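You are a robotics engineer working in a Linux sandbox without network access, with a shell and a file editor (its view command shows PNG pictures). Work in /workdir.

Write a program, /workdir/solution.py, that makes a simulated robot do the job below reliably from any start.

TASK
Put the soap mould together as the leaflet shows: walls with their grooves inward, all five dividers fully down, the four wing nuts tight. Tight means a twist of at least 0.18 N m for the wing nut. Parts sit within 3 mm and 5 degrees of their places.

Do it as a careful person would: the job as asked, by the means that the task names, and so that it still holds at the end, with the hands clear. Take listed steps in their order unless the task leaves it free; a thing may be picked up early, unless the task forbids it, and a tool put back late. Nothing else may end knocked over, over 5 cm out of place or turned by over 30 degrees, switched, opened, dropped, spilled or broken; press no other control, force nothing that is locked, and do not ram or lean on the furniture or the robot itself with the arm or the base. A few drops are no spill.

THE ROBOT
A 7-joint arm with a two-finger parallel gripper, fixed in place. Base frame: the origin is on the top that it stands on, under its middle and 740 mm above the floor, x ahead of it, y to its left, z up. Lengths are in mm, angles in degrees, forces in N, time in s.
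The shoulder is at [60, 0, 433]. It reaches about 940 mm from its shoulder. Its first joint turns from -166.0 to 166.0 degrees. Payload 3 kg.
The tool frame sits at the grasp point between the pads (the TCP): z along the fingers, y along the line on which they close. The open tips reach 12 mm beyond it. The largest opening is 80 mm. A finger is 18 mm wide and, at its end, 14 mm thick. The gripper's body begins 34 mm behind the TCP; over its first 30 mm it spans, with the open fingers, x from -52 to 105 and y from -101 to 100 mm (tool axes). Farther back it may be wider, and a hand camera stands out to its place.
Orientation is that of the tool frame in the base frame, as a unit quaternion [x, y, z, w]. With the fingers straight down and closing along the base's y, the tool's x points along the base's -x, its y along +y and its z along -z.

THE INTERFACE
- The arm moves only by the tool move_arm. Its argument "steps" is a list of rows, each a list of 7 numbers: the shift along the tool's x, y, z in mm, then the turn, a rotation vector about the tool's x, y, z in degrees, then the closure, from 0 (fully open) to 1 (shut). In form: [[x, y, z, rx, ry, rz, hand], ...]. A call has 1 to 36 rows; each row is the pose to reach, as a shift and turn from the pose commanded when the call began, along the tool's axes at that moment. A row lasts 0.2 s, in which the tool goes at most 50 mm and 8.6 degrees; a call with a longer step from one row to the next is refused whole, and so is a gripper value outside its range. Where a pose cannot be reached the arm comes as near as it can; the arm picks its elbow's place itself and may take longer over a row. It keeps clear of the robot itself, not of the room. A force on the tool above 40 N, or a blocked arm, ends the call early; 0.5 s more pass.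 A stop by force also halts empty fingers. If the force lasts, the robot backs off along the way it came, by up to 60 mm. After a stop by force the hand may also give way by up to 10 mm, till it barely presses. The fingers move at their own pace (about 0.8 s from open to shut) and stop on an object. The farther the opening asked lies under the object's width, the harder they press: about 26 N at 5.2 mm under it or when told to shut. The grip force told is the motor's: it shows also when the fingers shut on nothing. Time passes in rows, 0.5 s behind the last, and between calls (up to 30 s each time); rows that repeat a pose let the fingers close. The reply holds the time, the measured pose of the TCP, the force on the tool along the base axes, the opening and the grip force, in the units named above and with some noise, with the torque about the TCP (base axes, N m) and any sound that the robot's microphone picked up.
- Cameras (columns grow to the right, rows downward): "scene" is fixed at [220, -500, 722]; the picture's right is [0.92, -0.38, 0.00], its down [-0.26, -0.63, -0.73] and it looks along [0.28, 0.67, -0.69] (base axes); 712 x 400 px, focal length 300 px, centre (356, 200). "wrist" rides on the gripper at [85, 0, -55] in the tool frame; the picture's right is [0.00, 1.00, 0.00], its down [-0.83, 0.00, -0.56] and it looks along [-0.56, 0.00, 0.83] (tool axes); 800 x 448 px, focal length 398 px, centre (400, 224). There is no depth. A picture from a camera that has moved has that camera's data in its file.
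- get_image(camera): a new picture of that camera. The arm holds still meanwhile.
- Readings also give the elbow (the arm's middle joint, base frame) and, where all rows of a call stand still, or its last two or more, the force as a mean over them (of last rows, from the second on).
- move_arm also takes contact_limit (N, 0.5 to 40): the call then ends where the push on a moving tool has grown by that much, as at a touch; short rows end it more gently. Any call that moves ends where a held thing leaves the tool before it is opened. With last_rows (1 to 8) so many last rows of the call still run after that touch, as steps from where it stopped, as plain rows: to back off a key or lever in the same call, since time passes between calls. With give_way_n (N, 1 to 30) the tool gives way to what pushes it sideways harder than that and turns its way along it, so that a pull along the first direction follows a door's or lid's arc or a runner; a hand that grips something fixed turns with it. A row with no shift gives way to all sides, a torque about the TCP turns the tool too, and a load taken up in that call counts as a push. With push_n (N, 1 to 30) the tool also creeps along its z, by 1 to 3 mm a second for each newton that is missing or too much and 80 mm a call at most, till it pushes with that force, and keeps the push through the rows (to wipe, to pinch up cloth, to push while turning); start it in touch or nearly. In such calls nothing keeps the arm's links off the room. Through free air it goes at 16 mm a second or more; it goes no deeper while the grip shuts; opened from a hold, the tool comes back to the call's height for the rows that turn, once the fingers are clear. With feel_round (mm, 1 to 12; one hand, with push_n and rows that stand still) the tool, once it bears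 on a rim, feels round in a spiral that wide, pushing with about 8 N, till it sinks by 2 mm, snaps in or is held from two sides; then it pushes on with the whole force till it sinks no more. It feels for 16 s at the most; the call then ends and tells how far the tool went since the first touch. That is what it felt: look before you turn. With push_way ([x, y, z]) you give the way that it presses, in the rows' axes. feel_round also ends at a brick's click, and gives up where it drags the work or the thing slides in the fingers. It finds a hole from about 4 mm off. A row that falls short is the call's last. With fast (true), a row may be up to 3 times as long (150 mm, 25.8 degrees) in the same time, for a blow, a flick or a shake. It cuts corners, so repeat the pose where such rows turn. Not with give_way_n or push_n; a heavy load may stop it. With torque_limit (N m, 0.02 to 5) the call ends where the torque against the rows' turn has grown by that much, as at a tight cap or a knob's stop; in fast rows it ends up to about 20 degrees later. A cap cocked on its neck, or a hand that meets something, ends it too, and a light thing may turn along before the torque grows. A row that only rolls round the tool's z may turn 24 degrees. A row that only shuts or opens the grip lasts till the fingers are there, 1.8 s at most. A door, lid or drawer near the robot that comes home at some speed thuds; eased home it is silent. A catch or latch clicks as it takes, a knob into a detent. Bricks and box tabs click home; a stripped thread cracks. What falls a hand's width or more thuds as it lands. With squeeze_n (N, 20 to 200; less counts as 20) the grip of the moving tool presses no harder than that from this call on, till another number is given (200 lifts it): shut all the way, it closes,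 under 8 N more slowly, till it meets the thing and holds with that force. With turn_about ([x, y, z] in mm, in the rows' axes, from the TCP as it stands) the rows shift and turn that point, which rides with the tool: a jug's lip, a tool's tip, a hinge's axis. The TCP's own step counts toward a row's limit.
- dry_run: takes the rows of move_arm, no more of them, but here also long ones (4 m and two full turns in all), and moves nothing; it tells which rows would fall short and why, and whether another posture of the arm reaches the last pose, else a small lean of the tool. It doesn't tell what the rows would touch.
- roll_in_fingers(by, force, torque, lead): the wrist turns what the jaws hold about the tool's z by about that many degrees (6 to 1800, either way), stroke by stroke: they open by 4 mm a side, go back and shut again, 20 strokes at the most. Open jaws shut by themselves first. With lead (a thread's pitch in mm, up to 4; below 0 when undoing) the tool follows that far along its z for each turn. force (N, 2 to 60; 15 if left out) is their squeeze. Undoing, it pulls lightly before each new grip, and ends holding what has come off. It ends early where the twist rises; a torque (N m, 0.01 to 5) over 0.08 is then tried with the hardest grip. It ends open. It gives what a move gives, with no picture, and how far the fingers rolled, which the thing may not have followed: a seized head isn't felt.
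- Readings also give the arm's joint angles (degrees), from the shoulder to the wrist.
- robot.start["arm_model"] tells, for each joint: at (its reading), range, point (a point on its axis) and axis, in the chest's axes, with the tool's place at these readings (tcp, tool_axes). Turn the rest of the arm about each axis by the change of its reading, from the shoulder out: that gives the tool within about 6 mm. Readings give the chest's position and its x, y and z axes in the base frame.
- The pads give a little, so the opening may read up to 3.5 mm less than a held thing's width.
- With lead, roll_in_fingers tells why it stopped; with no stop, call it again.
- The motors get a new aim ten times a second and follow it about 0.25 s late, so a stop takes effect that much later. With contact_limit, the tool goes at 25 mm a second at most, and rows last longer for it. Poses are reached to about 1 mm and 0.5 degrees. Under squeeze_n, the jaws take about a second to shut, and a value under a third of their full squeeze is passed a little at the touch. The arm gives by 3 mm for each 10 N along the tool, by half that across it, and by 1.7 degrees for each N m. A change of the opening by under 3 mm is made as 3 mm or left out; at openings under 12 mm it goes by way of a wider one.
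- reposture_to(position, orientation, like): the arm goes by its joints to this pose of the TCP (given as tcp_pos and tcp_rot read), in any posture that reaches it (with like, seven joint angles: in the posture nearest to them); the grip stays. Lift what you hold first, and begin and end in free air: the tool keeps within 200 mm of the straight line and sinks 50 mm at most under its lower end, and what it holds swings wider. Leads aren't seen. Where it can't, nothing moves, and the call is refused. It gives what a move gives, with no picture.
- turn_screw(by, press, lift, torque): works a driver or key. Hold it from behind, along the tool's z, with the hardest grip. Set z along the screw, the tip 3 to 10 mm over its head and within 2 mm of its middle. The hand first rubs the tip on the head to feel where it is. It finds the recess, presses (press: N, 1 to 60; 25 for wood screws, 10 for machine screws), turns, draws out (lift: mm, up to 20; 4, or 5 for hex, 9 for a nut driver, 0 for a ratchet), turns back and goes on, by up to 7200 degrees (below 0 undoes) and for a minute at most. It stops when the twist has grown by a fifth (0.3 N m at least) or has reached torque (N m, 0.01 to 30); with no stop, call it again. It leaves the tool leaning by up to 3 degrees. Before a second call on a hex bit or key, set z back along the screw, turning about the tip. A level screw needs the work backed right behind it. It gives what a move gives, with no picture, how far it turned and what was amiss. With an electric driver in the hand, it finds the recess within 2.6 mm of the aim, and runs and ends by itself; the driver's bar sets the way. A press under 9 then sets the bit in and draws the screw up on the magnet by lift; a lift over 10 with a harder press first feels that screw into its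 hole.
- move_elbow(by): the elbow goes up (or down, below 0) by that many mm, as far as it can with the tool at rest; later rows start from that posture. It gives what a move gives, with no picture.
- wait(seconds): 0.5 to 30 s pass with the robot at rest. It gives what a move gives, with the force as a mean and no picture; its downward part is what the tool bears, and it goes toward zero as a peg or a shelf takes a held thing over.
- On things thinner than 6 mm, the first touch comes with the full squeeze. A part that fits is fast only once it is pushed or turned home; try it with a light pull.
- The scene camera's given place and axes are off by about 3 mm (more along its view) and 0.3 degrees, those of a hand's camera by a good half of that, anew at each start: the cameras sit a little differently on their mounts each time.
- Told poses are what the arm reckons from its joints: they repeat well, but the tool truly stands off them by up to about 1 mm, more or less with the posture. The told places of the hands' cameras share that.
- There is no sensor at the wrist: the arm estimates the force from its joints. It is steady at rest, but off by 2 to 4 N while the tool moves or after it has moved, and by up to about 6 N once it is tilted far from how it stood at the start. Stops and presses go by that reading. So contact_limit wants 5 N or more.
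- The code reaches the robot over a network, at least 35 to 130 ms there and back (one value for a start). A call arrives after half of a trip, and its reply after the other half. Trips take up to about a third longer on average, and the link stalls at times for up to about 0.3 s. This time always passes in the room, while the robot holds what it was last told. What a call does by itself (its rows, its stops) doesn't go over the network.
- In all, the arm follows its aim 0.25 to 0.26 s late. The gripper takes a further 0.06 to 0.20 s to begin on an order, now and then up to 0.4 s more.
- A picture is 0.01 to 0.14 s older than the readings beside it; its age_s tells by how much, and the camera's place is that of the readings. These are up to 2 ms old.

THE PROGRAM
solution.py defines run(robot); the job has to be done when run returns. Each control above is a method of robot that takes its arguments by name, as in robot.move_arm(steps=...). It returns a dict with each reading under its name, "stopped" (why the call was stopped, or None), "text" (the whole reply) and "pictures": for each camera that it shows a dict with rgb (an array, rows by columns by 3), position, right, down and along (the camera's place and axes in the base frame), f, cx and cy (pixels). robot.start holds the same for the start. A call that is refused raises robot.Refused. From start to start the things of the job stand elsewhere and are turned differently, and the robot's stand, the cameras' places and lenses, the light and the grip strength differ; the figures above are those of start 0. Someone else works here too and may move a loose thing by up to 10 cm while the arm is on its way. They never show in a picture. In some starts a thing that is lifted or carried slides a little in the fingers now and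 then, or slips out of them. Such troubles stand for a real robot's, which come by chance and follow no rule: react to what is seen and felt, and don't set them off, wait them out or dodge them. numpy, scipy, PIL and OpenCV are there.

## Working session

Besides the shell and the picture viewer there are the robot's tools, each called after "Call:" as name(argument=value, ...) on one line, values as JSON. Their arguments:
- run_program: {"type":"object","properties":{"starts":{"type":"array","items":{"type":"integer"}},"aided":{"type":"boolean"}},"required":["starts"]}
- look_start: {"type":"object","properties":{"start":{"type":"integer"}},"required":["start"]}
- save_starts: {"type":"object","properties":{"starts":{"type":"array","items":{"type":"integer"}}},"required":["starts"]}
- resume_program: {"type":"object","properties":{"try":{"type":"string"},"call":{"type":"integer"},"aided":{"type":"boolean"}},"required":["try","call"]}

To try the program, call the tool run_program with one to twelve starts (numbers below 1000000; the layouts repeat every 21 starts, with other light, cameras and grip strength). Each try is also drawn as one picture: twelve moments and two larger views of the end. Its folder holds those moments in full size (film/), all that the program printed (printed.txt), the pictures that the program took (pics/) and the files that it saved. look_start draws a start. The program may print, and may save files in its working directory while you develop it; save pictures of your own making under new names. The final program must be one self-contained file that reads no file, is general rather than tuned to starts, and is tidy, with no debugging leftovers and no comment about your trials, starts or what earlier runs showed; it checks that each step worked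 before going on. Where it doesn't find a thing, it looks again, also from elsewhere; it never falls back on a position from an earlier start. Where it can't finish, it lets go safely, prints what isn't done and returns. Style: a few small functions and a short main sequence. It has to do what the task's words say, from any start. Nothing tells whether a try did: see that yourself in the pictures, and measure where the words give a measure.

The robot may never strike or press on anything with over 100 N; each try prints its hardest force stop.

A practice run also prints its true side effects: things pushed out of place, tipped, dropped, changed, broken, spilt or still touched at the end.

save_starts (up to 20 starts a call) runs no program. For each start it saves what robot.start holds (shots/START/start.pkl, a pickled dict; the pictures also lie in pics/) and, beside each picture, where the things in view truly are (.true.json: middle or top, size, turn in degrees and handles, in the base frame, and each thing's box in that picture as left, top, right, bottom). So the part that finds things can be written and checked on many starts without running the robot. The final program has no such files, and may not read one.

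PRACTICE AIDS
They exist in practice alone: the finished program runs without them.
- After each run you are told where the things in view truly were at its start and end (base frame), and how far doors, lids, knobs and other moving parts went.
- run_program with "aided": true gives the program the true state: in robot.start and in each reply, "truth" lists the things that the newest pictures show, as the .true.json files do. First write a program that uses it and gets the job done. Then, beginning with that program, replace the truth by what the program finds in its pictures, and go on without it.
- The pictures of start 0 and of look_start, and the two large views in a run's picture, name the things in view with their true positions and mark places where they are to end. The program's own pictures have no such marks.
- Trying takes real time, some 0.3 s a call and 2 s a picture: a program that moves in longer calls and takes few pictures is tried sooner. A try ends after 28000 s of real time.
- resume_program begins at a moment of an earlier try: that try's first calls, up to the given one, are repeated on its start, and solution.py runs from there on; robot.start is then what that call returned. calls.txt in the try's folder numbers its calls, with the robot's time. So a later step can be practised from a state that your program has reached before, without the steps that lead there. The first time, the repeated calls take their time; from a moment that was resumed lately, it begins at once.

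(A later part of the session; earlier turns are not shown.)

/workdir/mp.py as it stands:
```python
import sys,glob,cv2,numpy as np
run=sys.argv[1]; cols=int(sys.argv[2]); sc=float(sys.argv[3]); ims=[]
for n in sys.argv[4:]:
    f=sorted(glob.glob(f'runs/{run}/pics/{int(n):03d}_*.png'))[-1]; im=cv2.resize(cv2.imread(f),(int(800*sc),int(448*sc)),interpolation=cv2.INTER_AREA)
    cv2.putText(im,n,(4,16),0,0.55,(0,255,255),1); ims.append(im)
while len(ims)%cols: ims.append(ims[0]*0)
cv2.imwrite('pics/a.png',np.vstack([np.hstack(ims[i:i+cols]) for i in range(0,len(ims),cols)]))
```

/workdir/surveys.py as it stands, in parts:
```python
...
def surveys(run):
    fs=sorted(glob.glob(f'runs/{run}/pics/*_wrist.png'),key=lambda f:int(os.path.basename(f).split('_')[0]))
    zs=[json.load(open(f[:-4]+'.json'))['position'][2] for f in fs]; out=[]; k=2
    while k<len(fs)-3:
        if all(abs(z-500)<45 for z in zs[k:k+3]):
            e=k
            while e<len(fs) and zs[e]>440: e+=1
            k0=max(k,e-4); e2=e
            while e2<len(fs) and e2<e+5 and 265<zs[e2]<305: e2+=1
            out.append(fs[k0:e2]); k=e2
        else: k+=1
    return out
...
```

```bash
cd /workdir && cat src/ef_handle.py src/c_arm.py; cat dev.py
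```

```text
# ---------------------------------------------------------------- picking up and setting down

def tip_depth(tool):
    """How far the fingertips reach under the TCP."""
    return 12 * abs(tool[2, 2]) + 9 * abs(tool[2, 0])


def ground_under(thing):
    """The height of the table, the board, the base or the walls, whichever the thing rests on."""
    levels = np.cumsum([0, BOARD_TOP, BASE_HEIGHT, WALL_HEIGHT])
    return levels[max((levels < thing.bounds[0][2] + 4).sum() - 1, 0)]


def pinching(point, ground, rotation):
    """The tool's pose, so turned, with its fingertips just off the ground and point well on its pads."""
    tool = shift(point[0], point[1], ground + 0.8 + tip_depth(rotation)) @ rotation
    offsets = np.arange(-12, 12.1, 0.5)[:, None] * unit(rotation[:3, 0] * (1, 1, 0))
    inside = carry(inv(tool), point - offsets)
    return shift(*offsets[np.argmax(np.minimum(9 - abs(inside[:, 0]), 12 - inside[:, 2]) - 0.1 * abs(inside[:, 0]))]) @ tool


def can_go(bench, tool, opening, but=None, also=()):
    """Can the tool come down to that pose without touching anything?"""
    heights = range(0, 76 if tilt(tool @ DOWN) > 5 else 1, 15)
    return (bench.arm.chain.may_reach(tool)
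            and all(bench.room(shift(z=height) @ tool, opening, but, also, 2) > 1.5 for height in heights)
            and bench.admits(shift(z=115) @ tool, tool))


def touch_down(arm, goal, gap=0.7):
    """Lowers the tool onto what lies near goal's height, and lifts it off by gap."""
    arm.go(shift(z=12) @ goal, contact_limit=8)
    for _ in range(2):
        arm.line(shift(z=-4) @ goal, step=3, contact_limit=5)
        if arm.pose[2, 3] < goal[2, 3] + 0.5:
            break
    height = arm.pose[2, 3] - goal[2, 3] + gap
    for attempt in range(5):
        arm.checked(arm.follow([shift(z=height + 2 + attempt / 3) @ goal, shift(z=height) @ goal]))
        if abs(arm.pose[2, 3] - goal[2, 3] - height) < 0.4:
            break
    log("touch", height, as_row(inv(goal) @ arm.pose))


def look_again(bench, thing, slack, least):
    """Corrects the thing's pose by a picture from where the hand is; returns the picture."""
    view, others = bench.arm.look(), [other for other in bench.things if other is not thing]
    for reaches in ((6, 4, 3, 2, 1.5, 1.5), (16, 12, 9, 6, 4, 3, 2, 1.5, 1.5)):
        guess = Thing(thing.shape, thing.pose)
        score = fit(guess, [view], slack, others, reaches)
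        log("again", score, as_row(inv(thing.pose) @ guess.pose), view=view, things=[guess])
        if score > least:
            thing.pose = guess.pose
            return view
    raise Trouble("a part is not where it was")


def pinch(bench, thing, tool, opening, on_ground):
    """Takes the thing up with the tool at that pose, after a last look at it; a pose that fails is shunned."""
    arm, before = bench.arm, thing.pose
    arm.jaws(opening)
    arm.travel(shift(z=115) @ tool, bench.cruise)
    arm.go(shift(z=45) @ tool)
    view, point = look_again(bench, thing, (1.5, 1.5, 1.5, 1, 1, 1), 0.33), carry(tool, (0, 0, 8))
    moved, sight = carry(thing.pose @ inv(before), point) - point, unit(point - view.camera[:3, 3])
    thing.pose = shift(*-sight * (moved @ sight)) @ thing.pose
    tool = shift(*(moved - sight * (moved @ sight))[:2]) @ tool
    arm.shunned.append(tool)
    if on_ground:
        touch_down(arm, tool)
    else:
        arm.go(tool, contact_limit=8)
    arm.jaws(0)
    log("pinched", arm.opening, arm.reply["grip_force"])
    if arm.opening < 1:
        raise Trouble("the fingers missed a part")
    arm.shunned.pop()
    bench.loose.remove(thing)
    bench.held = Held(thing.shape, inv(thing.pose) @ arm.pose)
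    arm.go(shift(z=20) @ tool, step=5)


def set_down(bench, pose):
    """Lowers the held thing to that pose and lets go; it is loose again."""
    arm, held = bench.arm, bench.held
    tool = pose @ held.grip
    arm.go(shift(z=12) @ tool, contact_limit=8)
    arm.line(tool if held.shape is NUT else shift(z=-3) @ tool, step=2, contact_limit=5)
    log("lowered", as_row(inv(tool) @ arm.pose), arm.reply["ft_force"])
    if arm.opening < 1:
        raise Trouble("a part has slipped out of the fingers")
    arm.jaws(arm.opening + (7 if abs(held.grip[0, 1]) > 0.9 and held.shape is not NUT else 16))
    bench.held = None
    bench.loose.append(Thing(held.shape, pose))
    back = shift(z=20) @ tool if held.shape is NUT else tool @ shift(z=-40)
    arm.go(back, lifted(back, max(tool[2, 3] + 115, bench.cruise)))
    return bench.loose[-1]
# ---------------------------------------------------------------- the arm

DOWN = turn(y=180)
SHOULDER = np.array([60.0, 0.0])
CRUISE = 135.0


def bearing(point):
    """The direction from the arm's first axis to a point."""
    return np.degrees(np.arctan2(point[1] - SHOULDER[1], point[0] - SHOULDER[0]))


def between(first, last, share):
    row = as_row(inv(first) @ last)
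    return first @ twist(row * share)


def gap(first, last):
    """How far two poses are apart, a degree counting as 2 mm."""
    return norm(as_row(inv(first) @ last) * (1, 1, 1, 2, 2, 2))


def lifted(pose, height):
    return shift(z=max(height - pose[2, 3], 0)) @ pose


def straight(first, last, step=45.0):
    """Poses on the straight way, a row apart."""
    row = as_row(inv(first) @ last)
    count = int(max(norm(row[:3]) / step, norm(row[3:]) / 8.0)) + 1
    return [between(first, last, (k + 1) / count) for k in range(count)]


def spiral(attempt):
    """A small shift, another for each attempt and farther out each time."""
    return shift(*0.5 * np.sqrt(attempt) * np.array([np.cos(2.4 * attempt), np.sin(2.4 * attempt)]))


class Chain:
    """The arm's kinematics."""

    def __init__(self, start):
        model = start["arm_model"]
        chest = shift(*start["chest position"])
        chest[:3, :3] = np.array(start["chest axes"]).T
        self.known, (self.low, self.high) = np.array(model["at"]), np.array(model["range"], float).T
        self.low[4], self.high[4] = -115, 115  # the wrist is never flipped over
        self.points, self.axes = carry(chest, model["point"]), unit(np.array(model["axis"]) @ chest[:3, :3].T)
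        self.tool = shift(*model["tcp"])
        self.tool[:3, :3] = Rotation.from_matrix(np.array(model["tool_axes"]).T).as_matrix()
        self.tool = chest @ self.tool

    def forward(self, joints):
        """The tool's pose, and a point on each joint's axis with its direction."""
        turns = Rotation.from_rotvec(self.axes * (joints - self.known)[:, None], degrees=True).as_matrix()
        links = np.tile(np.eye(4), (8, 1, 1))
        links[1:, :3, :3], links[1:, :3, 3] = turns, self.points - np.einsum("kij,kj->ki", turns, self.points)
        for k in range(1, 8):
            links[k] = links[k - 1] @ links[k]
        axes = np.einsum("kij,kj->ki", links[:7, :3, :3], self.axes)
        points = np.einsum("kij,kj->ki", links[:7, :3, :3], self.points) + links[:7, :3, 3]
        return links[7] @ self.tool, points, axes

    def may_reach(self, goal):
        """A quick test: can the wrist's middle be near enough to the shoulder?"""
        away = carry(inv(goal), self.points[0]) + (0, 0, 210)
        return np.hypot(np.hypot(*away[:2]) - 88, away[2]) < 722

    def solve(self, goal, near=None, margin=3.0):
        """Joint angles for a pose with the elbow up, or None."""
        if near is None:
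            yaw = np.degrees(np.arctan2(-goal[1, 0] - goal[0, 1], goal[1, 1] - goal[0, 0]))
            middle = (self.low[6] + self.high[6]) / 2
            side = bearing(carry(goal, (0, 0, -200)))
            near = np.array([side, 20, 0, 110, 0, 50, wrap(side - yaw - middle) + middle])
        joints = np.clip(near, self.low + margin, self.high - margin)
        for _ in range(40):
            tool, points, axes = self.forward(joints)
            miss = np.r_[goal[:3, 3] - tool[:3, 3], 200 * Rotation.from_matrix(goal[:3, :3] @ tool[:3, :3].T).as_rotvec()]
            if norm(miss) < 0.3 and abs(joints[2]) < 0.5:
                return joints
            rates = np.vstack([np.cross(axes, tool[:3, 3] - points).T, 200 * axes.T, 200 * np.eye(7)[2]])
            miss = np.r_[miss, -200 * np.radians(joints[2])]
            change = np.degrees(rates.T @ np.linalg.solve(rates @ rates.T + 60 * np.eye(7), miss))
            joints = np.clip(joints + change * min(1, 20 / abs(change).max()), self.low + margin, self.high - margin)
        return None


class Arm:
    """Moves the robot, takes its pictures and keeps its latest readings."""

    def __init__(self, robot):
        self.robot, self.chain, self.closure, self.shunned = robot, Chain(robot.start), 0.0, []
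        self.note(robot.start)
        self.told_mount = self.mount = inv(self.pose) @ camera_pose(robot.start["pictures"]["wrist"])

    def note(self, reply, aim=None):
        """Keeps a reply's readings, and the aim from which the next rows will count."""
        self.pose = shift(*reply["tcp_pos"])
        self.pose[:3, :3] = Rotation.from_quat(reply["tcp_rot"]).as_matrix()
        self.joints, self.opening, self.reply = np.array(reply["joint angles"]), reply["opening"], reply
        lost = aim is None or reply["stopped"] or gap(aim, self.pose) > 2.5
        self.aim = self.pose if lost else between(aim, self.pose, 0.25)
        return reply["stopped"]

    def follow(self, poses, **options):
        """Goes through the poses; returns why it stopped early, or None."""
        while poses:
            poses = straight(self.aim, poses[0]) + poses[1:]
            rows, poses = [as_row(inv(self.aim) @ pose).round(1) for pose in poses[:20]], poses[20:]
            reply = self.robot.move_arm(steps=[[*map(float, row), self.closure] for row in rows], **options)
            if self.note(reply, self.aim @ twist(rows[-1])):
                return reply["stopped"]
        return None

    def line(self, goal, step=45.0, **options):
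        return self.follow(straight(self.aim, goal, step), **options)

    def go(self, *goals, step=45.0, **options):
        """Goes straight from goal to goal, and has to arrive."""
        poses = [pose for first, last in zip((self.aim, *goals), goals) for pose in straight(first, last, step)]
        self.checked(self.follow(poses, **options))
        if gap(self.pose, goals[-1]) > 5:
            self.checked(self.line(goals[-1], step, **options))
        if gap(self.pose, goals[-1]) > 5:
            self.shunned.append(goals[-1])
            raise Trouble("the arm fell short of a pose")

    def jaws(self, opening, **options):
        self.closure = round(float(np.clip(1 - opening / 80, 0, 1)), 2)
        return self.follow([self.aim], **options)

    def arc(self, goal):
        """Poses on the way that turns all joints evenly, never below its ends, and the joint angles at its end."""
        last = self.chain.solve(goal)
        last = self.chain.solve(goal, self.chain.solve(shift(z=95) @ goal)) if last is None else last
        if last is None:
            raise Trouble("a pose is out of reach")
        first = self.chain.solve(self.aim, self.joints)
        first = self.joints if first is None else first
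        ends, poses = [self.chain.forward(joints)[0] for joints in (first, last)], [self.aim]
        count, hop = int(abs(last - first).max()) + 1, min(20, gap(self.aim, goal) / 15)
        for share in np.arange(1, count + 1) / count:
            pose = self.chain.forward(first + (last - first) * share)[0]
            pose = pose @ between(inv(ends[0]) @ self.aim, inv(ends[1]) @ goal, share)
            pose[2, 3] = self.aim[2, 3] + (goal[2, 3] - self.aim[2, 3]) * share + hop * np.sin(np.pi * share)
            row = as_row(inv(poses[-1]) @ pose)
            if share == 1 or max(norm(row[:3]) / 30, norm(row[3:]) / 6.0) > 1:
                poses += straight(poses[-1], pose)
        return poses[1:], last

    def raise_elbow(self, joints):
        if self.reply["elbow"][2] < self.chain.forward(joints)[1][3, 2] - 5:
            self.note(self.robot.move_elbow(by=200), self.aim)

    def travel(self, goal, cruise=CRUISE):
        """Up, across and down to goal; high in the air, an awkward posture is changed for a good one."""
        if self.aim[2, 3] < cruise - 5:
            self.checked(self.line(lifted(self.aim, cruise)))
        above = lifted(goal, cruise)
        poses, joints = self.arc(above)
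        self.checked(self.follow(poses))
        self.raise_elbow(joints)
        if abs(self.joints - joints).max() > 60 and min(self.pose[2, 3], above[2, 3]) > 350:
            log("REPOSTURE", self.joints, joints)
            self.note(self.robot.reposture_to(position=above[:3, 3].tolist(), like=joints.tolist(),
                                              orientation=Rotation.from_matrix(above[:3, :3]).as_quat().tolist()))
        if gap(self.pose, goal) > 2.5:
            self.go(goal)

    def settle(self, goal, reach=0.0, tolerance=0.35):
        """Comes to goal afresh until points reach mm along the tool's x are that close to their places."""
        for attempt in range(12):
            aside = np.array([1.3, 1.4, 0, 0.6, 0.7, 0.8]) * np.cos(attempt * np.arange(2, 8))
            self.go(goal @ twist(aside) @ shift(z=-2), goal)
            ends = [(reach, 0, 35), (-reach, 0, 35)]
            if abs(carry(self.pose, ends) - carry(goal, ends))[:, :2].max() < tolerance * (1 + attempt / 12):
                break

    @staticmethod
    def checked(stopped):
        if stopped:
            raise Trouble(f"the arm was stopped: {stopped}")

    def look(self):
        picture = self.robot.get_image(camera="wrist")["pictures"]["wrist"]
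        tool = camera_pose(picture) @ inv(self.told_mount)
        tool[:3, 3] = self.pose[:3, 3]
        return View(picture, tool, self.mount, self.opening)

    def facing(self, target, distance, yaw, lean=0.0):
        """The tool's pose for a picture of target; lean is the line of sight's angle from the vertical."""
        camera = shift(*target) @ turn(z=yaw) @ DOWN @ turn(y=-lean) @ turn(z=90) @ shift(z=-distance)
        return camera @ inv(self.mount)

    def overlook(self):
        picture = self.robot.get_image(camera="scene")["pictures"]["scene"]
        return View(picture, camera_pose(picture), np.eye(4), None)

    def reaches(self, *poses):
        """Can the tool go through these poses in one posture?"""
        joints = None
        for pose in poses:
            joints = self.chain.solve(pose, joints)
            if joints is None or any(gap(pose, other) < 30 for other in self.shunned):
                return False
        return True
import pickle,sys,time,json,glob,os,importlib
import numpy as np,cv2
np.set_printoptions(precision=2,suppress=True,linewidth=170)
src=''.join(open(f).read() for f in sorted(glob.glob('/workdir/src/*.py')))
if not os.path.exists('/workdir/mould.py') or open('/workdir/mould.py').read()!=src: open('/workdir/mould.py','w').write(src)
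sys.path.insert(0,'/workdir')
import mould as M
from mould import *
def overlay(view,things,sc=2,crop=None,others=()):
    im=cv2.resize(view.rgb.astype(np.uint8)[...,::-1],None,fx=sc,fy=sc,interpolation=cv2.INTER_CUBIC)
    allpx=[]
    for t in things:
        pts,px,nm=view.edges(t,[o for o in list(things)+list(others) if o is not t])
        allpx.append(px)
        for p in px: cv2.circle(im,tuple(((p+.5)*sc*8-4).round().astype(int)),6,(0,255,0),-1,cv2.LINE_AA,3)
    if crop:
        c=(np.vstack(allpx).mean(0)*sc).astype(int) if len(np.vstack(allpx)) else np.array([400,224])*sc
        im=cv2.getRectSubPix(im,(crop,crop),(float(c[0]),float(c[1])))
    return im
def sheet(ims,cols,name='/workdir/pics/a.png'):
    h=max(i.shape[0] for i in ims); w=max(i.shape[1] for i in ims)
    out=np.zeros((h*((len(ims)+cols-1)//cols),w*cols,3),np.uint8)
    for k,i in enumerate(ims): out[(k//cols)*h:(k//cols)*h+i.shape[0],(k%cols)*w:(k%cols)*w+i.shape[1]]=i
    cv2.imwrite(name,out)
MOUNT0=shift(85,0,-55.3)@turn(y=-34.2)@turn(z=90)
def mkview(r,mount=MOUNT0):
    p=r['pictures']['wrist']; tool=camera_pose(p)@inv(MOUNT0); tool[:3,3]=r['tcp_pos']
    return View(p,tool,mount,r['opening'])
def bundle(views,things,slacks,reaches=(8,6,4,3,2,2,1.5,1.5),vs=(0.3,0.3,0.3,.03,.03,.03),ms=(3,3,3,.3,.3,.3),others=()):
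    n=6*(1+len(things)+len(views))
    sig=np.r_[ms,np.ravel(slacks),np.tile(vs,len(views))]+1e-4; total=np.zeros(n)
    for reach in reaches:
        A=np.diag(1/sig**2); b=-total/sig**2; res=[]
        for i,v in enumerate(views):
            for j,t in enumerate(things):
                pts,nm,off,w=observe(v,t,[o for o in list(things)+list(others) if o is not t],reach)
                if not len(pts): continue
                J=np.zeros((len(pts),n))
                J[:,:6]=-slopes(v,v.camera,carry(inv(v.camera)@t.pose,pts),nm)
                J[:,6+6*j:12+6*j]=slopes(v,t.pose,pts,nm)
                k=6*(1+len(things)+i)
                J[:,k:k+6]=-slopes(v,v.tool,carry(inv(v.tool)@t.pose,pts),nm)
                A+=J.T@(J*w[:,None]); b+=J.T@(w*off); res.append((w*off**2).sum()/w.sum() if w.sum()>0 else 0)
        d=np.linalg.solve(A,b); total+=d
        m=views[0].mount@twist(d[:6])
        for j,t in enumerate(things): t.pose=t.pose@twist(d[6+6*j:12+6*j])
        for i,v in enumerate(views):
            k=6*(1+len(things)+i); v.mount=m; v.tool=v.tool@twist(d[k:k+6])
    return total.reshape(-1,6),np.sqrt(np.diag(inv(A))).reshape(-1,6),np.sqrt(np.mean(res))
def truth_frame(s):
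    T=[t for c in ('scene','wrist') for t in json.load(open(f'/workdir/shots/{s}/pics/000_{c}.true.json'))['things']]
    return frame_from(T),T
def frame_from(ts):
    ts=list({(t['name'],tuple(t['centre'])):t for t in ts}.values())
    ld=[t for t in ts if t['name']=='long divider']; cd=[t for t in ts if t['name']=='cross divider']
    yaw=(ld[0]['yaw']+90) if ld else (cd[0]['yaw']+180)
    R=turn(z=yaw)[:2,:2]
    b=[t for t in ts if t['name']=='mould base']
    if b: o=np.array(b[0]['centre'][:2])
    elif len(ld)==2: o=np.mean([t['centre'][:2] for t in ld],0)-R@[195.5,30]
    else: o=np.mean([t['centre'][:2] for t in cd],0)-R@[-255,61]
    return shift(*o,28)@turn(z=yaw)
def pack(v): return dict(jpg=cv2.imencode('.png',v.rgb.astype(np.uint8),[cv2.IMWRITE_PNG_COMPRESSION,1])[1],f=v.focal,cx=v.centre[0]+.5,cy=v.centre[1]+.5,tool=v.tool,mount=v.mount,opening=v.opening)
def unpack(d): return View({**d,'rgb':cv2.imdecode(d['jpg'],1)} if 'jpg' in d else d,d['tool'],d['mount'],d['opening'])
def saved(s):
    D=pickle.load(open(f'/workdir/runs/0{13 if s<11 else 14}_start{s}/survey.pkl','rb'))
    return [unpack(v) for v in D['views']],unpack(D['scene']),shift(z=2)@D['B'],D['truth']
SH={'long wall':LONG_WALL,'end wall':END_WALL,'long divider':LONG_DIVIDER,'cross divider':CROSS_DIVIDER}
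def true_things(T):
    return [Thing(SH[t['name']],shift(*t['centre'])@turn(z=t['yaw'])@shift(*-SH[t['name']].middle)) for t in T if t['name'] in SH]
NLOG=[0]
def log(*a,view=None,things=()):
    open('log.txt','a').write(('[%d] '%(NLOG[0]+1) if view is not None else '')+' '.join(('%.2f'%x if isinstance(x,float) else str(x)[:(16 if 'force on the tool changed' in str(x) else 300)]) for x in a)+'\n')
    if view is not None:
        NLOG[0]+=1
        pickle.dump((pack(view),[([k for k,v in vars(M).items() if v is t.shape][0],t.pose) for t in things]),open('v%03d_%s.pkl'%(NLOG[0],a[0]),'wb'))
M.log=log
def load(path):
    d,ts=pickle.load(open(path,'rb')); return unpack(d),[Thing(getattr(M,n),p) for n,p in ts]
def aided_bench(robot,s):
    a=Arm(robot); V,S,B,T=saved(s%21); b=Bench(a); b.base=Thing(BASE,B); b.loose=true_things([t for t in T if t.get('tilt',0)<30])
    b.leaflet=[Thing(LEAFLET,B@shift(0,-148,-28)@turn(x=29.5))]
    a.line(lifted(a.pose,400)); views=[]
    for x,y,yw,lean in ((150,60,0,20),(60,60,180,15),(20,60,90,0),(-60,60,-60,10)):
        a.travel(a.facing(carry(B,(x,y,0)),290,heading(B)+yw,lean)); views.append(a.look())
    a.mount=calibrate(views,[b.base],[(5,5,.3,.05,.05,2)]); print('mount',as_row(inv(a.told_mount)@a.mount))
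    return b,T
class Resumed:
    def __init__(s,robot,n):
        s.r=robot; st=pickle.load(open(f'/workdir/shots/{n%21}/start.pkl','rb'))
        s.start={**robot.start,**{k:st[k] for k in ('arm_model','chest position','chest axes')},'pictures':robot.get_image(camera='wrist')['pictures']}
    def __getattr__(s,n): return getattr(s.r,n)
def layout(robot):
    return int(np.argmin([norm(np.array(pickle.load(open(f'/workdir/shots/{n}/start.pkl','rb'))['tcp_pos'])-robot.start['tcp_pos']) for n in range(21)]))
class Enough(Exception): pass
def cap_surveys(n):
    s0=M.survey; left=[n]
    def survey(b):
        left[0]-=1
        if left[0]<0: raise Enough()
        s0(b)
    M.survey=survey
```

```bash
cd /workdir && ls runs/058_start111/pics | grep png | sort -n | tr '\n' ' ' | sed 's/_wrist.png//g; s/_scene.png/s/g'; echo; cat src/f_parts.py src/ff_fallen.py
```

```text
000s 000 005s 007 010 012 014 017 019 024 027 029 033 036 041 044 052 075 079 081 084 088 092 098 114 117 122 127 131 133 137 153 156 158 163 182 184 186 189 193 196 200 217 220 222 227 244 248 251 258 266 268 274 278 289 291 293 295 297 301 303 305 308 311 314 316 318 325 327 329 331 333 337 339 341 345 348 351 353 356 372 374 377 379 381 385 387 389 392 395 398 400 406 413 416 425 430 432 434 436 440 444 449 452 457 461 465 471 478 488 495 504 511 521 528 537 544 553 561 570 577 586 588 590 593 596 602 607 610 614 619 624 631 638 647 654 663 670 672 680 682 684 686 688 692 694 696 699 703 707 709 711 713 716 719 721 725 728 734 736 738 740 743 747 749 751 754 757 761 764 766 769 771 777 779 781 783 785 789 791 793 797 799 802 804 807 


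# ---------------------------------------------------------------- walls and dividers

class Grasp:
    """A way to take a part by its faces: the tool's pose on it, and how far closing the jaws tips the part over."""

    def __init__(self, kind, spot, flip, pitch, tip, roll):
        self.grip = shift(spot[0], 0, spot[1]) @ turn(z=flip) @ DOWN @ turn(y=pitch)
        edge = shift(y=-np.sign(roll or tip) * kind.thickness / 2)
        self.tipped = edge @ turn(x=tip) @ inv(edge)
        self.opening = kind.thickness + 16 + 1.2 * abs(tip)
        self.cost = abs(spot[0]) / 20 + abs(pitch) / 8 + abs(tip) / 5 + kind.spots.index(spot) / 50
        self.slant = 0

    def way(self, part):
        """The tool's poses from off the part's top to the part."""
        return [part.pose @ offset @ self.tipped @ self.grip for offset in (shift(self.slant, 0, 110), shift(z=18), shift())]


def stage(pose):
    """0 for a part that stands upright, 1 for one on its end, 2 for one that lies."""
    return 0 if tilt(pose) < 25 else 1 if abs(pose[2, 0]) > 0.7 else 2


def plan_grasp(bench, kind, part, quick=False):
    """The simplest grasp, and a seat for it, that the arm reaches with room to spare; or None."""
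    if tilt(part.pose) > 62:
        return None
    roll = 0 if abs(part.pose[2, 1]) < 0.14 else np.sign(part.pose[2, 1])
    may_tip = kind.shape is LONG_WALL and not quick
    tips = np.arange(-28, 29, 4) if may_tip else -roll * np.arange(0, 1 + 28 * abs(roll), 7)
    spots, pitches = (kind.spots[:5], (-18, 0, 18)) if quick else (kind.spots, range(-30, 31, 6))
    grasps = [Grasp(kind, *how, roll) for how in itertools.product(spots, (0, 180), pitches, tips)]
    seats = [seat @ turn(z=yaw) for yaw in ((0,) if kind.is_wall else (0, 180)) for seat in bench.free_seats(kind)]
    least, best = np.inf, None
    for grasp in sorted(grasps, key=lambda grasp: grasp.cost):
        if grasp.cost >= least:
            break
        tool = grasp.way(part)[-1]
        if not bench.arm.chain.may_reach(tool):
            continue
        room = bench.room(tool, grasp.opening, part)
        cost = grasp.cost + max(8 - room, 0) / 2
        if room < 1.5 or cost >= least or bench.room(tool, kind.thickness, part, margin=1) < 0:
            continue
        outward = np.sign(part.pose[:2, 0] @ (tool[:2, 3] - SHOULDER))
        for grasp.slant in outward * np.array([0, 30, 55, 75]):
            way = grasp.way(part)
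            if bench.admits(*way) and (not stage(part.pose) or bench.admits(shift(z=30) @ way[0], way[0]) and all(
                    bench.room(pose, grasp.opening, part) > 1.5 for pose in straight(tool, way[0], 20))):
                places = [(seat, bench.base.pose @ seat @ grasp.grip) for seat in seats]
                seat = next((seat for seat, place in places if bench.room(place, kind.thickness + 12) > 3
                             and bench.arm.reaches(shift(z=80) @ place, place)), None)
                least, best = (least, best) if seat is None else (cost, (grasp, seat))
                break
    return best


def faces_away(part, view, others):
    """Does the picture show the grooves on the part's other side?"""
    turned = Thing(part.shape, part.pose @ turn(z=180))
    others = [other for other in others if other is not part]
    return support(turned, [view], others) > support(part, [view], others) + 0.02


def approach(bench, kind, part):
    """Brings the open hand over the part and measures it; returns a grasp and a seat for it, or None."""
    slack = (1, 3, 3, 3, 0.5, 0.5) if tilt(part.pose) > 10 else (3, 3, 0.5, 0.3, 0.3, 1.5)
    for _ in range(2):
        plan = plan_grasp(bench, kind, part)
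        if plan is None:
            return None
        bench.arm.jaws(plan[0].opening)
        bench.arm.travel(plan[0].way(part)[0], bench.cruise)
        if not faces_away(part, look_again(bench, part, slack, 0.42), bench.things):
            return plan
        part.pose = part.pose @ turn(z=180)
    raise Trouble(f"the grooves of the {kind.name} are not to be seen")


def take(bench, kind, part, grasp):
    """Grips the part and lifts it."""
    arm, way = bench.arm, grasp.way(part)
    arm.go(way[0])
    arm.go(*way[1:], contact_limit=10)
    arm.jaws(0)
    log("closed", arm.opening, arm.reply["grip_force"], arm.reply["ft_force"], as_row(inv(way[2]) @ arm.pose))
    if not max(kind.thickness - 3.5, 1) < arm.opening < kind.thickness + 2:
        raise Trouble(f"the fingers missed the {kind.name}")
    bench.loose.remove(part)
    bench.held = Held(kind.shape, grasp.grip)
    way = [shift(z=height) @ way[2] for height in (110, 18)] if stage(part.pose) else way
    arm.checked(arm.follow(straight(arm.aim, way[1], 6) + straight(way[1], way[0], 30)))


def in_fingers(view, held, pitches):
    """The held part as the picture shows it, its support, and whether it has slid since it was taken."""
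    part = Thing(held.shape, view.tool @ inv(held.taken))
    fit(part, [view], (0, 0.5, 0, 0.3, 0, 0.5), reaches=(5, 4, 3, 2))
    grip, marks = inv(part.pose) @ view.tool, Thing(held.shape.marks, part.pose)
    score = fit(marks, [view], (0.4, 0, 0.4, 0, 0.3, 0), reaches=(5, 4, 3, 2, 2))
    guesses = [Thing(marks.shape, shift(z=-drop) @ view.tool @ turn(y=pitch) @ inv(grip))
               for drop in range(-3, 16, 3) for pitch in pitches]
    slid, slid_score = ranked(guesses, [view], (1, 0, 2, 0, 2, 0), reaches=(8, 5, 3, 2, 2))[0]
    has_slid = slid_score > score + 0.12 and gap(slid.pose @ grip, view.tool) > 3
    part.pose = slid.pose if has_slid else marks.pose
    log("marks", score, as_row(inv(view.tool) @ marks.pose @ grip)[[0, 2, 4]], slid_score - score, as_row(inv(view.tool) @ slid.pose @ grip)[[0, 2, 4]])
    score = fit(part, [view], (0, 0.3, 0, 0.2, 0, 0.3), reaches=(3, 2, 2))
    free = Thing(held.shape, view.tool @ inv(held.taken))
    free_score = fit(free, [view], (1, 0.5, 1, 0.3, 0.5, 0.5), reaches=(14, 10, 7, 5, 3, 2, 2))
    return (free, free_score, True) if free_score > score + 0.08 else (part, score, has_slid)


def see_held(bench, pitches=(0, -4, 4, -8, 8)):
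    """Measures how the part sits in the fingers; returns the picture and the part in it."""
    arm, held = bench.arm, bench.held
    if arm.opening < 1:
        raise Trouble("a part has slipped out of the fingers")
    view = arm.look()
    part, score, has_slid = in_fingers(view, held, pitches)
    log("held", score, as_row(inv(view.tool) @ part.pose @ held.taken), has_slid, view=view, things=[part])
    if score < 0.35:
        raise Trouble("a part is not to be seen in the fingers")
    held.grip = inv(part.pose) @ view.tool
    held.taken = held.grip if has_slid else held.taken
    return view, part


def hover(bench, seat, height, see):
    """Brings the held thing over its seat and measures both; looks from higher up if the base has moved."""
    arm = bench.arm
    for _ in range(6):
        goal = bench.base.pose @ shift(z=height) @ seat @ bench.held.grip
        if gap(arm.aim, goal) > 70:
            arm.travel(shift(z=82 - height) @ goal, max(arm.aim[2, 3], bench.cruise))
        else:
            arm.go(lifted(goal, arm.aim[2, 3]), goal, contact_limit=10)
        old = bench.base.pose
        view, thing = see(bench)
        score = bench.refit_mould([view], [thing])
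        log("mould", score, as_row(inv(old) @ bench.base.pose), view=view, things=bench.mould + [thing])
        if score < 0.36:
            bench.base.pose, views = old, []
            for yaw in (0, 180, 90):
                pose = arm.facing(bench.base.middle, 340, heading(bench.board) + yaw, 34)
                if arm.reaches(pose):
                    arm.travel(pose, 220)
                    views.append(arm.look())
            follow_base(bench, views)
        elif gap(arm.aim, bench.base.pose @ shift(z=height) @ seat @ bench.held.grip) < 8:
            return
    raise Trouble("a part could not be brought over its place")


def level(bench, kind, seat):
    """Presses the held divider on the top of a wall, so that it sits straight in the fingers again."""
    arm, held = bench.arm, bench.held
    ledge = bench.base.pose @ shift(z=WALL_HEIGHT) @ turn(z=heading(seat)) @ shift(y=kind.ledge)
    tool = ledge @ held.taken
    arm.go(lifted(arm.aim, tool[2, 3] + 35))
    arm.go(shift(z=35) @ tool)
    arm.line(shift(z=-15) @ tool, step=3, contact_limit=12)
    log("levelled", as_row(inv(tool) @ arm.pose), arm.reply["ft_force"])
    held.taken = held.grip = shift(z=arm.pose[2, 3] - tool[2, 3]) @ held.taken
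    arm.go(shift(z=25) @ tool)


def blocked_end(bench, seat):
    """Which end of the held divider has stayed up: 1 or -1 along the seat's x, or 0 if it is level."""
    view, held = bench.arm.look(), bench.held
    guesses = [Thing(held.shape, view.tool @ turn(y=pitch) @ inv(held.grip)) for pitch in range(-21, 22, 7)]
    part, _ = ranked(guesses, [view], (1, 0.5, 3, 0.3, 3, 0.5), bench.mould, (8, 5, 3, 2, 2))[0]
    slope = (inv(bench.base.pose @ seat) @ part.pose)[2, 0]
    log("blocked", _, np.degrees(slope), view=view, things=[part])
    return np.sign(slope) * (abs(slope) > 0.09)


def insert(bench, kind, seat):
    """Lowers the held part into its seat and lets go of it."""
    arm, aside = bench.arm, 0.0
    for attempt in range(10):
        hover(bench, seat, kind.entry + 8, see_held)
        goal = bench.base.pose @ seat @ shift(aside) @ spiral(attempt) @ bench.held.grip
        arm.settle(shift(z=kind.entry + 4) @ goal, kind.shape.corners[:, 0].max())
        heights = [*np.arange(kind.entry + 2, kind.entry - 7, -2), 25, 6, 4, 2, 0, -1.5, -3]
        stopped = arm.follow([shift(z=height) @ goal for height in heights], contact_limit=10 + attempt)
        log("down", attempt, stopped, as_row(inv(goal) @ arm.pose), arm.reply["ft_force"])
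        if arm.opening < 1:
            break
        if 3 < arm.pose[2, 3] - goal[2, 3] < kind.entry - 10:
            end = 0 if kind.is_wall else blocked_end(bench, seat)
            aside -= 1.5 * end
            if not end:
                stopped = arm.line(shift(z=-10) @ goal, step=1.5, contact_limit=27)
                log("pushed", stopped, as_row(inv(goal) @ arm.pose), arm.reply["ft_force"])
        if arm.pose[2, 3] - goal[2, 3] < 4:
            arm.jaws(kind.thickness + 12)
            bench.held = None
            return arm.go(shift(z=80) @ goal)
        if not kind.is_wall:
            level(bench, kind, seat)
    raise Trouble(f"the {kind.name} does not go in")


def check_seated(bench, kind, seat):
    view = bench.arm.look()
    bench.refit_mould([view])
    guesses = [Thing(kind.shape, bench.base.pose @ seat @ shift(z=height)) for height in (0, 5, 10)]
    part, score = ranked(guesses, [view], (0.7, 0.7, 4, 0.5, 3, 0.3), bench.mould)[0]
    ends = carry(inv(bench.base.pose) @ part.pose, [(x, 0, 0) for x in kind.shape.corners[:, 0]])
    log("seated", score, as_row(inv(bench.base.pose @ seat) @ part.pose), ends[:, 2].max(), view=view, things=bench.mould + [part])
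    if score < 0.4 or ends[:, 2].max() > 4.5 or faces_away(part, view, bench.mould):
        bench.unsure.append(part)
        raise Trouble(f"the {kind.name} does not sit as it should")
    bench.seated.append((kind.shape, seat))


# ---------------------------------------------------------------- fallen walls and dividers

RESTS = [turn(), turn(y=90), turn(y=-90), turn(x=90), turn(x=-90)]


def rests_for(kind, grip):
    """The ways in which a part so held can be set down, each with a cost: upright, on its end or flat."""
    ways = []
    for rest in RESTS:
        tool = rest @ grip
        steady = stage(rest) != 1 or kind.is_wall and tool[2, 3] + kind.shape.corners[:, 0].max() > 60
        if steady and abs(tool[2, 1]) < 0.5 and tilt(tool @ DOWN) < 62:
            ways.append((70 * stage(rest) + tilt(tool @ DOWN), rest))
    return sorted(ways, key=lambda pair: pair[0])


def part_pinches(bench, kind, part, quick=False):
    """Ways to take a part by two opposite sides, the best first: the tool's pose, its opening and the hold."""
    ways, leans = [], (-55, -40, 40, 55) if quick else range(-60, 61, 5)
    for (axis, width, points), side, lean in itertools.product(kind.holds, (1, -1), leans):
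        across = side * part.pose[:3, axis]
        yaw, slope = np.degrees([np.arctan2(-across[0], across[1]), np.arcsin(across[2])])
        grip = inv(part.pose) @ turn(z=yaw) @ turn(x=slope) @ DOWN @ turn(y=lean)
        slants = list(itertools.product((0, 12, -12, 22, -22), (0, 8, -8))) if axis and not quick else [(0, 0)]
        for point in points if abs(slope) < 35 else ():
            grip[:3, 3] = point
            for (cost, rest), (skew, roll) in itertools.product(rests_for(kind, grip)[:1], slants):
                cost += abs(skew) + 1.5 * abs(roll) + 1.3 * max(abs(lean) - 45, 0) + abs(point[0]) / 6
                cost -= rest[2, 0] * point[0] / 8 + min(part.pose[2, 0] * point[0], 50) / 4
                if not quick or stage(rest) < stage(part.pose):
                    ways.append((cost, (axis, width, point), yaw + skew, slope + roll, lean, skew, roll))
    for _, (axis, width, point), yaw, slope, lean, skew, roll in sorted(ways, key=lambda way: way[0]):
        rotation, place = turn(z=yaw) @ turn(x=slope) @ DOWN @ turn(y=lean), carry(part.pose, point)
        opening = min(width + (12 if axis else 6) + 0.55 * abs(skew), 80)
        fingers = place + np.outer((-1, 1), rotation[:3, 1]) * (opening / 2 + 14)
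        board = BOARD_TOP * (BOARD.depth(carry(inv(bench.board), fingers) * (1, 1, 0)).min() < 10)
        ground = max(max(ground_under(part), board) + place[2] - fingers[:, 2].min(), place[2] - 8)
        bite = place[2] + kind.thickness / 2 - ground - 0.8 - width / 2 * abs(np.sin(np.radians(roll)))
        if bite > min(kind.thickness / 2, 4) - 0.3 + max(abs(skew) - 12, 0):
            tool = pinching(place, ground, rotation)
            if (can_go(bench, tool, opening, part, [part]) and bench.room(tool, opening, None, [part], 1) > 0.7
                    and bench.room(tool, width, part, margin=1) > 0):
                yield tool, opening, (axis, point)


def square_up(held, axis, point):
    """Closing jaws turn the held part until its axis lies along theirs, and centre it."""
    pose = inv(held.grip)
    pose = turn(*np.degrees(np.cross(pose[:3, axis], (0, np.sign(pose[1, axis]), 0)))) @ pose
    held.grip = inv(shift(y=-carry(pose, point)[1]) @ pose)


def see_pinched(bench):
    """Measures a held part that may have swung about the pads."""
    view, held = bench.arm.look(), bench.held
    guesses = [Thing(held.shape, view.tool @ shift(z=8) @ turn(y=pitch) @ shift(z=-8) @ inv(held.grip))
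               for pitch in (0, 5, -5, 12, -12, 20, -20, 30, -30, 42, -42, 55, -55)]
    closing = abs(held.grip[:3, 1]).round()
    firm = 0.3 if held.shape in (LONG_WALL, END_WALL) else 3
    slack = np.r_[3 - 2 * closing, firm + (5 - firm) * closing]
    part, score = ranked(guesses, [view], slack, reaches=(14, 10, 6, 4, 3, 2, 2))[0]
    log("swung", score, as_row(inv(view.tool) @ part.pose @ held.grip), view=view, things=[part])
    too_near = held.shape.depth(carry(held.grip @ inv(view.tool), view.camera[None, :3, 3]))[0] < 22
    if bench.arm.opening < 1 or score < 0.35 and not too_near:
        raise Trouble("a part has slipped in the fingers")
    if score >= 0.35:
        held.grip = inv(part.pose) @ view.tool


def may_be_taken(bench, kind, part):
    """Could the part be taken from there, for its seat or for the next step toward upright?"""
    if not stage(part.pose):
        return plan_grasp(bench, kind, part, quick=True) is not None
    return any(part_pinches(bench, kind, part, quick=True))


def can_release(bench, pose):
    """Can the hand bring its part to that pose, or as near as its fingertips allow, and open?"""
    tool = pose @ bench.held.grip
    return can_go(bench, lifted(tool, BOARD_TOP + tip_depth(tool)), min(bench.arm.opening + 16, 80))


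def resting_place(bench, kind):
    """A pose for the held part on a free spot of the board, if possible one from which it can be taken again."""
    grip, hand = bench.held.grip, bench.arm.pose[:2, 3]
    spots = [bench.board @ shift(x, y) for x, y in itertools.product(range(-330, 331, 30), range(-63, 188, 25))]
    spots.sort(key=lambda spot: norm(spot[:2, 3] - hand) / 3 + abs(norm(spot[:2, 3] - SHOULDER) - 550)
               + abs((inv(bench.board) @ spot)[1, 3] - 100))
    rests = [rest for _, rest in rests_for(kind, grip)]
    for choosy, rest in [*itertools.product((True, False), rests), (False, DOWN @ inv(grip))]:
        for spot, yaw in itertools.product(spots, range(0, 360, 30)):
            part = Thing(kind.shape, spot @ turn(z=yaw) @ resting(kind.shape, rest, 0))
            corners = carry(inv(bench.board) @ part.pose, kind.shape.corners)[:, :2]
            if ((abs(corners - (0, 55)) < (355, 155)).all() and is_clear(part, bench.things + bench.racks, 16)
                    and can_release(bench, part.pose) and (not choosy or may_be_taken(bench, kind, part))):
                return part.pose
    raise Trouble(f"there is no free spot for the {kind.name}")


def put_aside(bench, kind):
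    """Sets the held part down on the board, as near to upright as the hand allows."""
    arm, pose = bench.arm, None
    for _ in range(4):
        see_pinched(bench)
        if pose is None or not can_release(bench, pose):
            pose = resting_place(bench, kind)
            log("place", carry(inv(bench.board) @ pose, kind.shape.middle), pose[2, :3], tilt(pose @ bench.held.grip @ DOWN))
        above = shift(z=100) @ pose @ bench.held.grip
        if gap(arm.aim, above) < 15:
            break
        swing = norm(carry(inv(bench.held.grip), kind.shape.corners), axis=1).max()
        arm.travel(above, max(above[2, 3], bench.cruise, swing + 95 if gap(arm.aim, above) > 50 else 0))
    return set_down(bench, pose)


def turn_over(bench, kind, part):
    """Takes up a part that cannot be gripped from its top, and sets it down a step nearer to that."""
    for tool, opening, (axis, point) in part_pinches(bench, kind, part):
        log("hold", axis, point, opening, tilt(tool @ DOWN), as_row(inv(part.pose) @ tool))
        pinch(bench, part, tool, opening, True)
        square_up(bench.held, axis, point)
        bench.arm.go(shift(z=100) @ tool, step=20)
        return put_aside(bench, kind)
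    return None


def slid(bench, part, yaw, far):
    """The part slid that way and that far, or until it meets something."""
    others = [(thing, min(distance(part, thing), 0)) for thing in bench.things
              if thing is not part and near(part, thing, far)]
    moved = part
    for _ in range(0, far, 5):
        ahead = Thing(part.shape, shift(*turn(z=yaw)[:3, 0] * 5) @ moved.pose)
        if any(overlap(ahead, thing, 1.2 - depth) for thing, depth in others):
            break
        moved = ahead
    return moved


def awkwardness(bench, part, moved):
    """How hard the part would be to get at, so moved: too far, too near, off the board or close to others."""
    away = norm(moved.middle[:2] - SHOULDER)
    outside = abs(carry(inv(bench.board), moved.middle)[:2] - (0, 55)) - (310, 120)
    crowd = sum(max(35 - distance(moved, thing), 0) for thing in bench.things
                if thing is not part and thing.shape is not NUT and near(moved, thing, 35))
    return 2 * max(away - 720, 330 - away, 0) + 2 * outside.clip(0).sum() + crowd - norm(moved.middle - part.middle) / 2


def sweeps(bench, kind, part, flat):
    """Ways for the shut fingers to drag a flat part by its top, or to push a leaning one by its end: a pose and a shift."""
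    end, along = kind.shape.corners[:, 0].max(), heading(part.pose)
    places = [slid(bench, part, along + yaw, far) for yaw in range(0, 360, 30 if flat else 180) for far in (40, 80)]
    ways = [moved.middle - part.middle for moved in sorted(places, key=lambda moved: awkwardness(bench, part, moved))]
    nearer = -np.sign(part.pose[:2, 0] @ (part.middle[:2] - SHOULDER))
    for way in [way for way in ways if norm(way) > 12]:
        behind = -np.sign(way @ part.pose[:3, 0]) * (end + 20)
        xs = nearer * end * np.array([0.85, 0.4, 0, -0.4, -0.85]) if flat else [behind]
        sides = (bearing(part.middle), along + 90, along - 90)
        for x, z, lean, side, yaw in itertools.product(xs, (22, 10, 34), (0, 14, 27, 36), sides, (180, 0, 90, -90)):
            point = carry(part.pose, (x, 0, z)) + (0, 0, kind.thickness / 2 if flat else -4)
            rotation = turn(z=side) @ turn(y=-lean) @ turn(z=along - side + yaw) @ DOWN
            yield shift(*point) @ shift(z=tip_depth(rotation)) @ rotation, way * (1 if flat else 1 + 4 / norm(way))


def nudge(bench, kind, part):
    """Shifts a part that cannot be gripped where it is; returns whether there was a way to."""
    arm, flat = bench.arm, abs(part.pose[2, 1]) > 0.9
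    for tool, way in sweeps(bench, kind, part, flat):
        if all(can_go(bench, shift(*way * share) @ tool, 0, part) for share in (0, 1, 0.33, 0.66)):
            log("nudge", flat, carry(inv(part.pose), tool[:3, 3]), tilt(tool @ DOWN), way @ bench.board[:3, :3])
            arm.jaws(0)
            arm.travel(shift(z=115) @ tool, bench.cruise)
            arm.go(shift(z=15) @ tool, contact_limit=8)
            arm.line(shift(z=-6 * flat) @ tool, step=3, contact_limit=5)
            press = {"push_n": 6, "push_way": (-arm.aim[2, :3]).tolist()} if flat else {}
            stopped = arm.follow([arm.aim] * 2 + straight(arm.aim, shift(*way) @ arm.aim, 5), contact_limit=14, **press)
            log("nudged", stopped, (arm.pose - tool)[:3, 3] @ bench.board[:3, :3], arm.reply["ft_force"])
            arm.shunned.append(tool)
            arm.go(shift(*-2 * unit(way)) @ shift(z=6) @ arm.pose, lifted(arm.pose, bench.cruise))
            survey(bench)
            return True
    return False


def seat_under(bench, kind, part):
    """The free seat in which a loose part already sits, having dropped there; or None."""
    corners = kind.shape.corners
    for seat, yaw in itertools.product(bench.free_seats(kind), (0,) if kind.is_wall else (0, 180)):
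        if abs(carry(inv(bench.base.pose @ seat @ turn(z=yaw)) @ part.pose, corners) - corners).max() < 2:
            return seat
    return None


def place(bench, kind):
    """Puts one part of this kind in its place."""
    for _ in range(7):
        parts = sorted((part for part in bench.loose if part.shape is kind.shape),
                       key=lambda part: norm(part.middle - bench.base.middle))
        parts = [part for part in parts if stage(part.pose) == 1] or parts
        for part in parts:
            plan = approach(bench, kind, part)
            seat = seat_under(bench, kind, part)
            if plan and seat is not None:
                bench.loose.remove(part)
                return check_seated(bench, kind, seat)
            if plan:
                take(bench, kind, part, plan[0])
                insert(bench, kind, plan[1])
                return check_seated(bench, kind, plan[1])
        parts.sort(key=lambda part: -tilt(part.pose))
        if not any(step(bench, kind, part) for step in (turn_over, nudge) for part in parts):
            break
    raise Trouble(f"a {kind.name} is missing or cannot be gripped")
```

```bash
cd /workdir && python mp.py 058_start111 4 0.5 244 248 251 258 266 268 274 278 289 293 301 308 325 333 345 353
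```

```text
(no output)
```

View /workdir/pics/a.png

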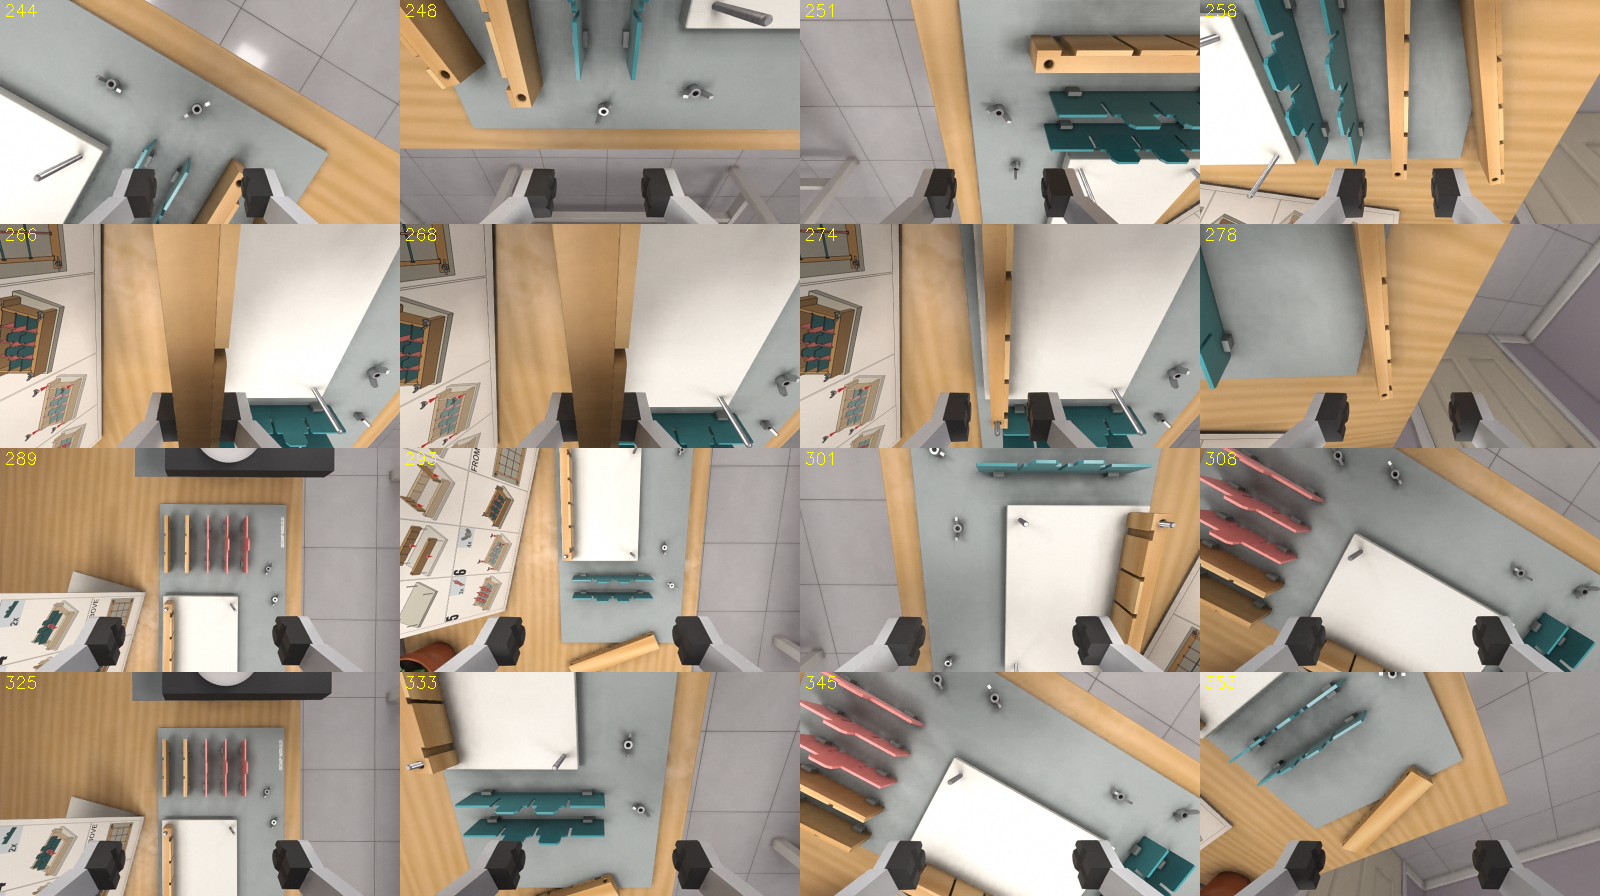

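```bash
cd /workdir && cat > cmap.py <<'E'
import sys,glob,os
run=sys.argv[1]; lo,hi=int(sys.argv[2]),int(sys.argv[3])
pics=sorted(int(os.path.basename(f).split('_')[0]) for f in glob.glob(f'runs/{run}/pics/*.png'))
pics=[p for p in pics if p]; k=0; cur=0; t0=0
for l in open(f'runs/{run}/calls.txt'):
    p=l.split(); t=float(p[1])
    tag=''
    if p[3]=='get_image': cur=pics[k]; k+=1; tag=f'pic {cur}'
    if lo<=cur<=hi: print(p[0],p[1],'%.1f'%(t-t0),p[3],tag)
    t0=t
E
python cmap.py 058_start111 274 290; python mp.py 058_start111 4 0.5 356 372 406 413 416 425 432 444 465 471 478 488 521 586 593 619
```

```text
239 465.8 0.0 get_image pic 274
240 467.7 1.9 move_arm 
241 470.9 3.2 move_arm 
242 472.0 1.1 move_elbow 
243 472.0 0.0 get_image pic 278
244 473.1 1.1 move_arm 
245 478.2 5.1 move_arm 
246 479.5 1.3 move_arm 
247 481.7 2.2 move_arm 
248 482.6 0.9 move_arm 
249 483.4 0.8 move_arm 
250 485.1 1.7 move_arm 
251 486.8 1.7 move_arm 
252 490.6 3.8 move_arm 
253 490.6 0.0 get_image pic 289
254 492.6 2.0 move_arm 
```

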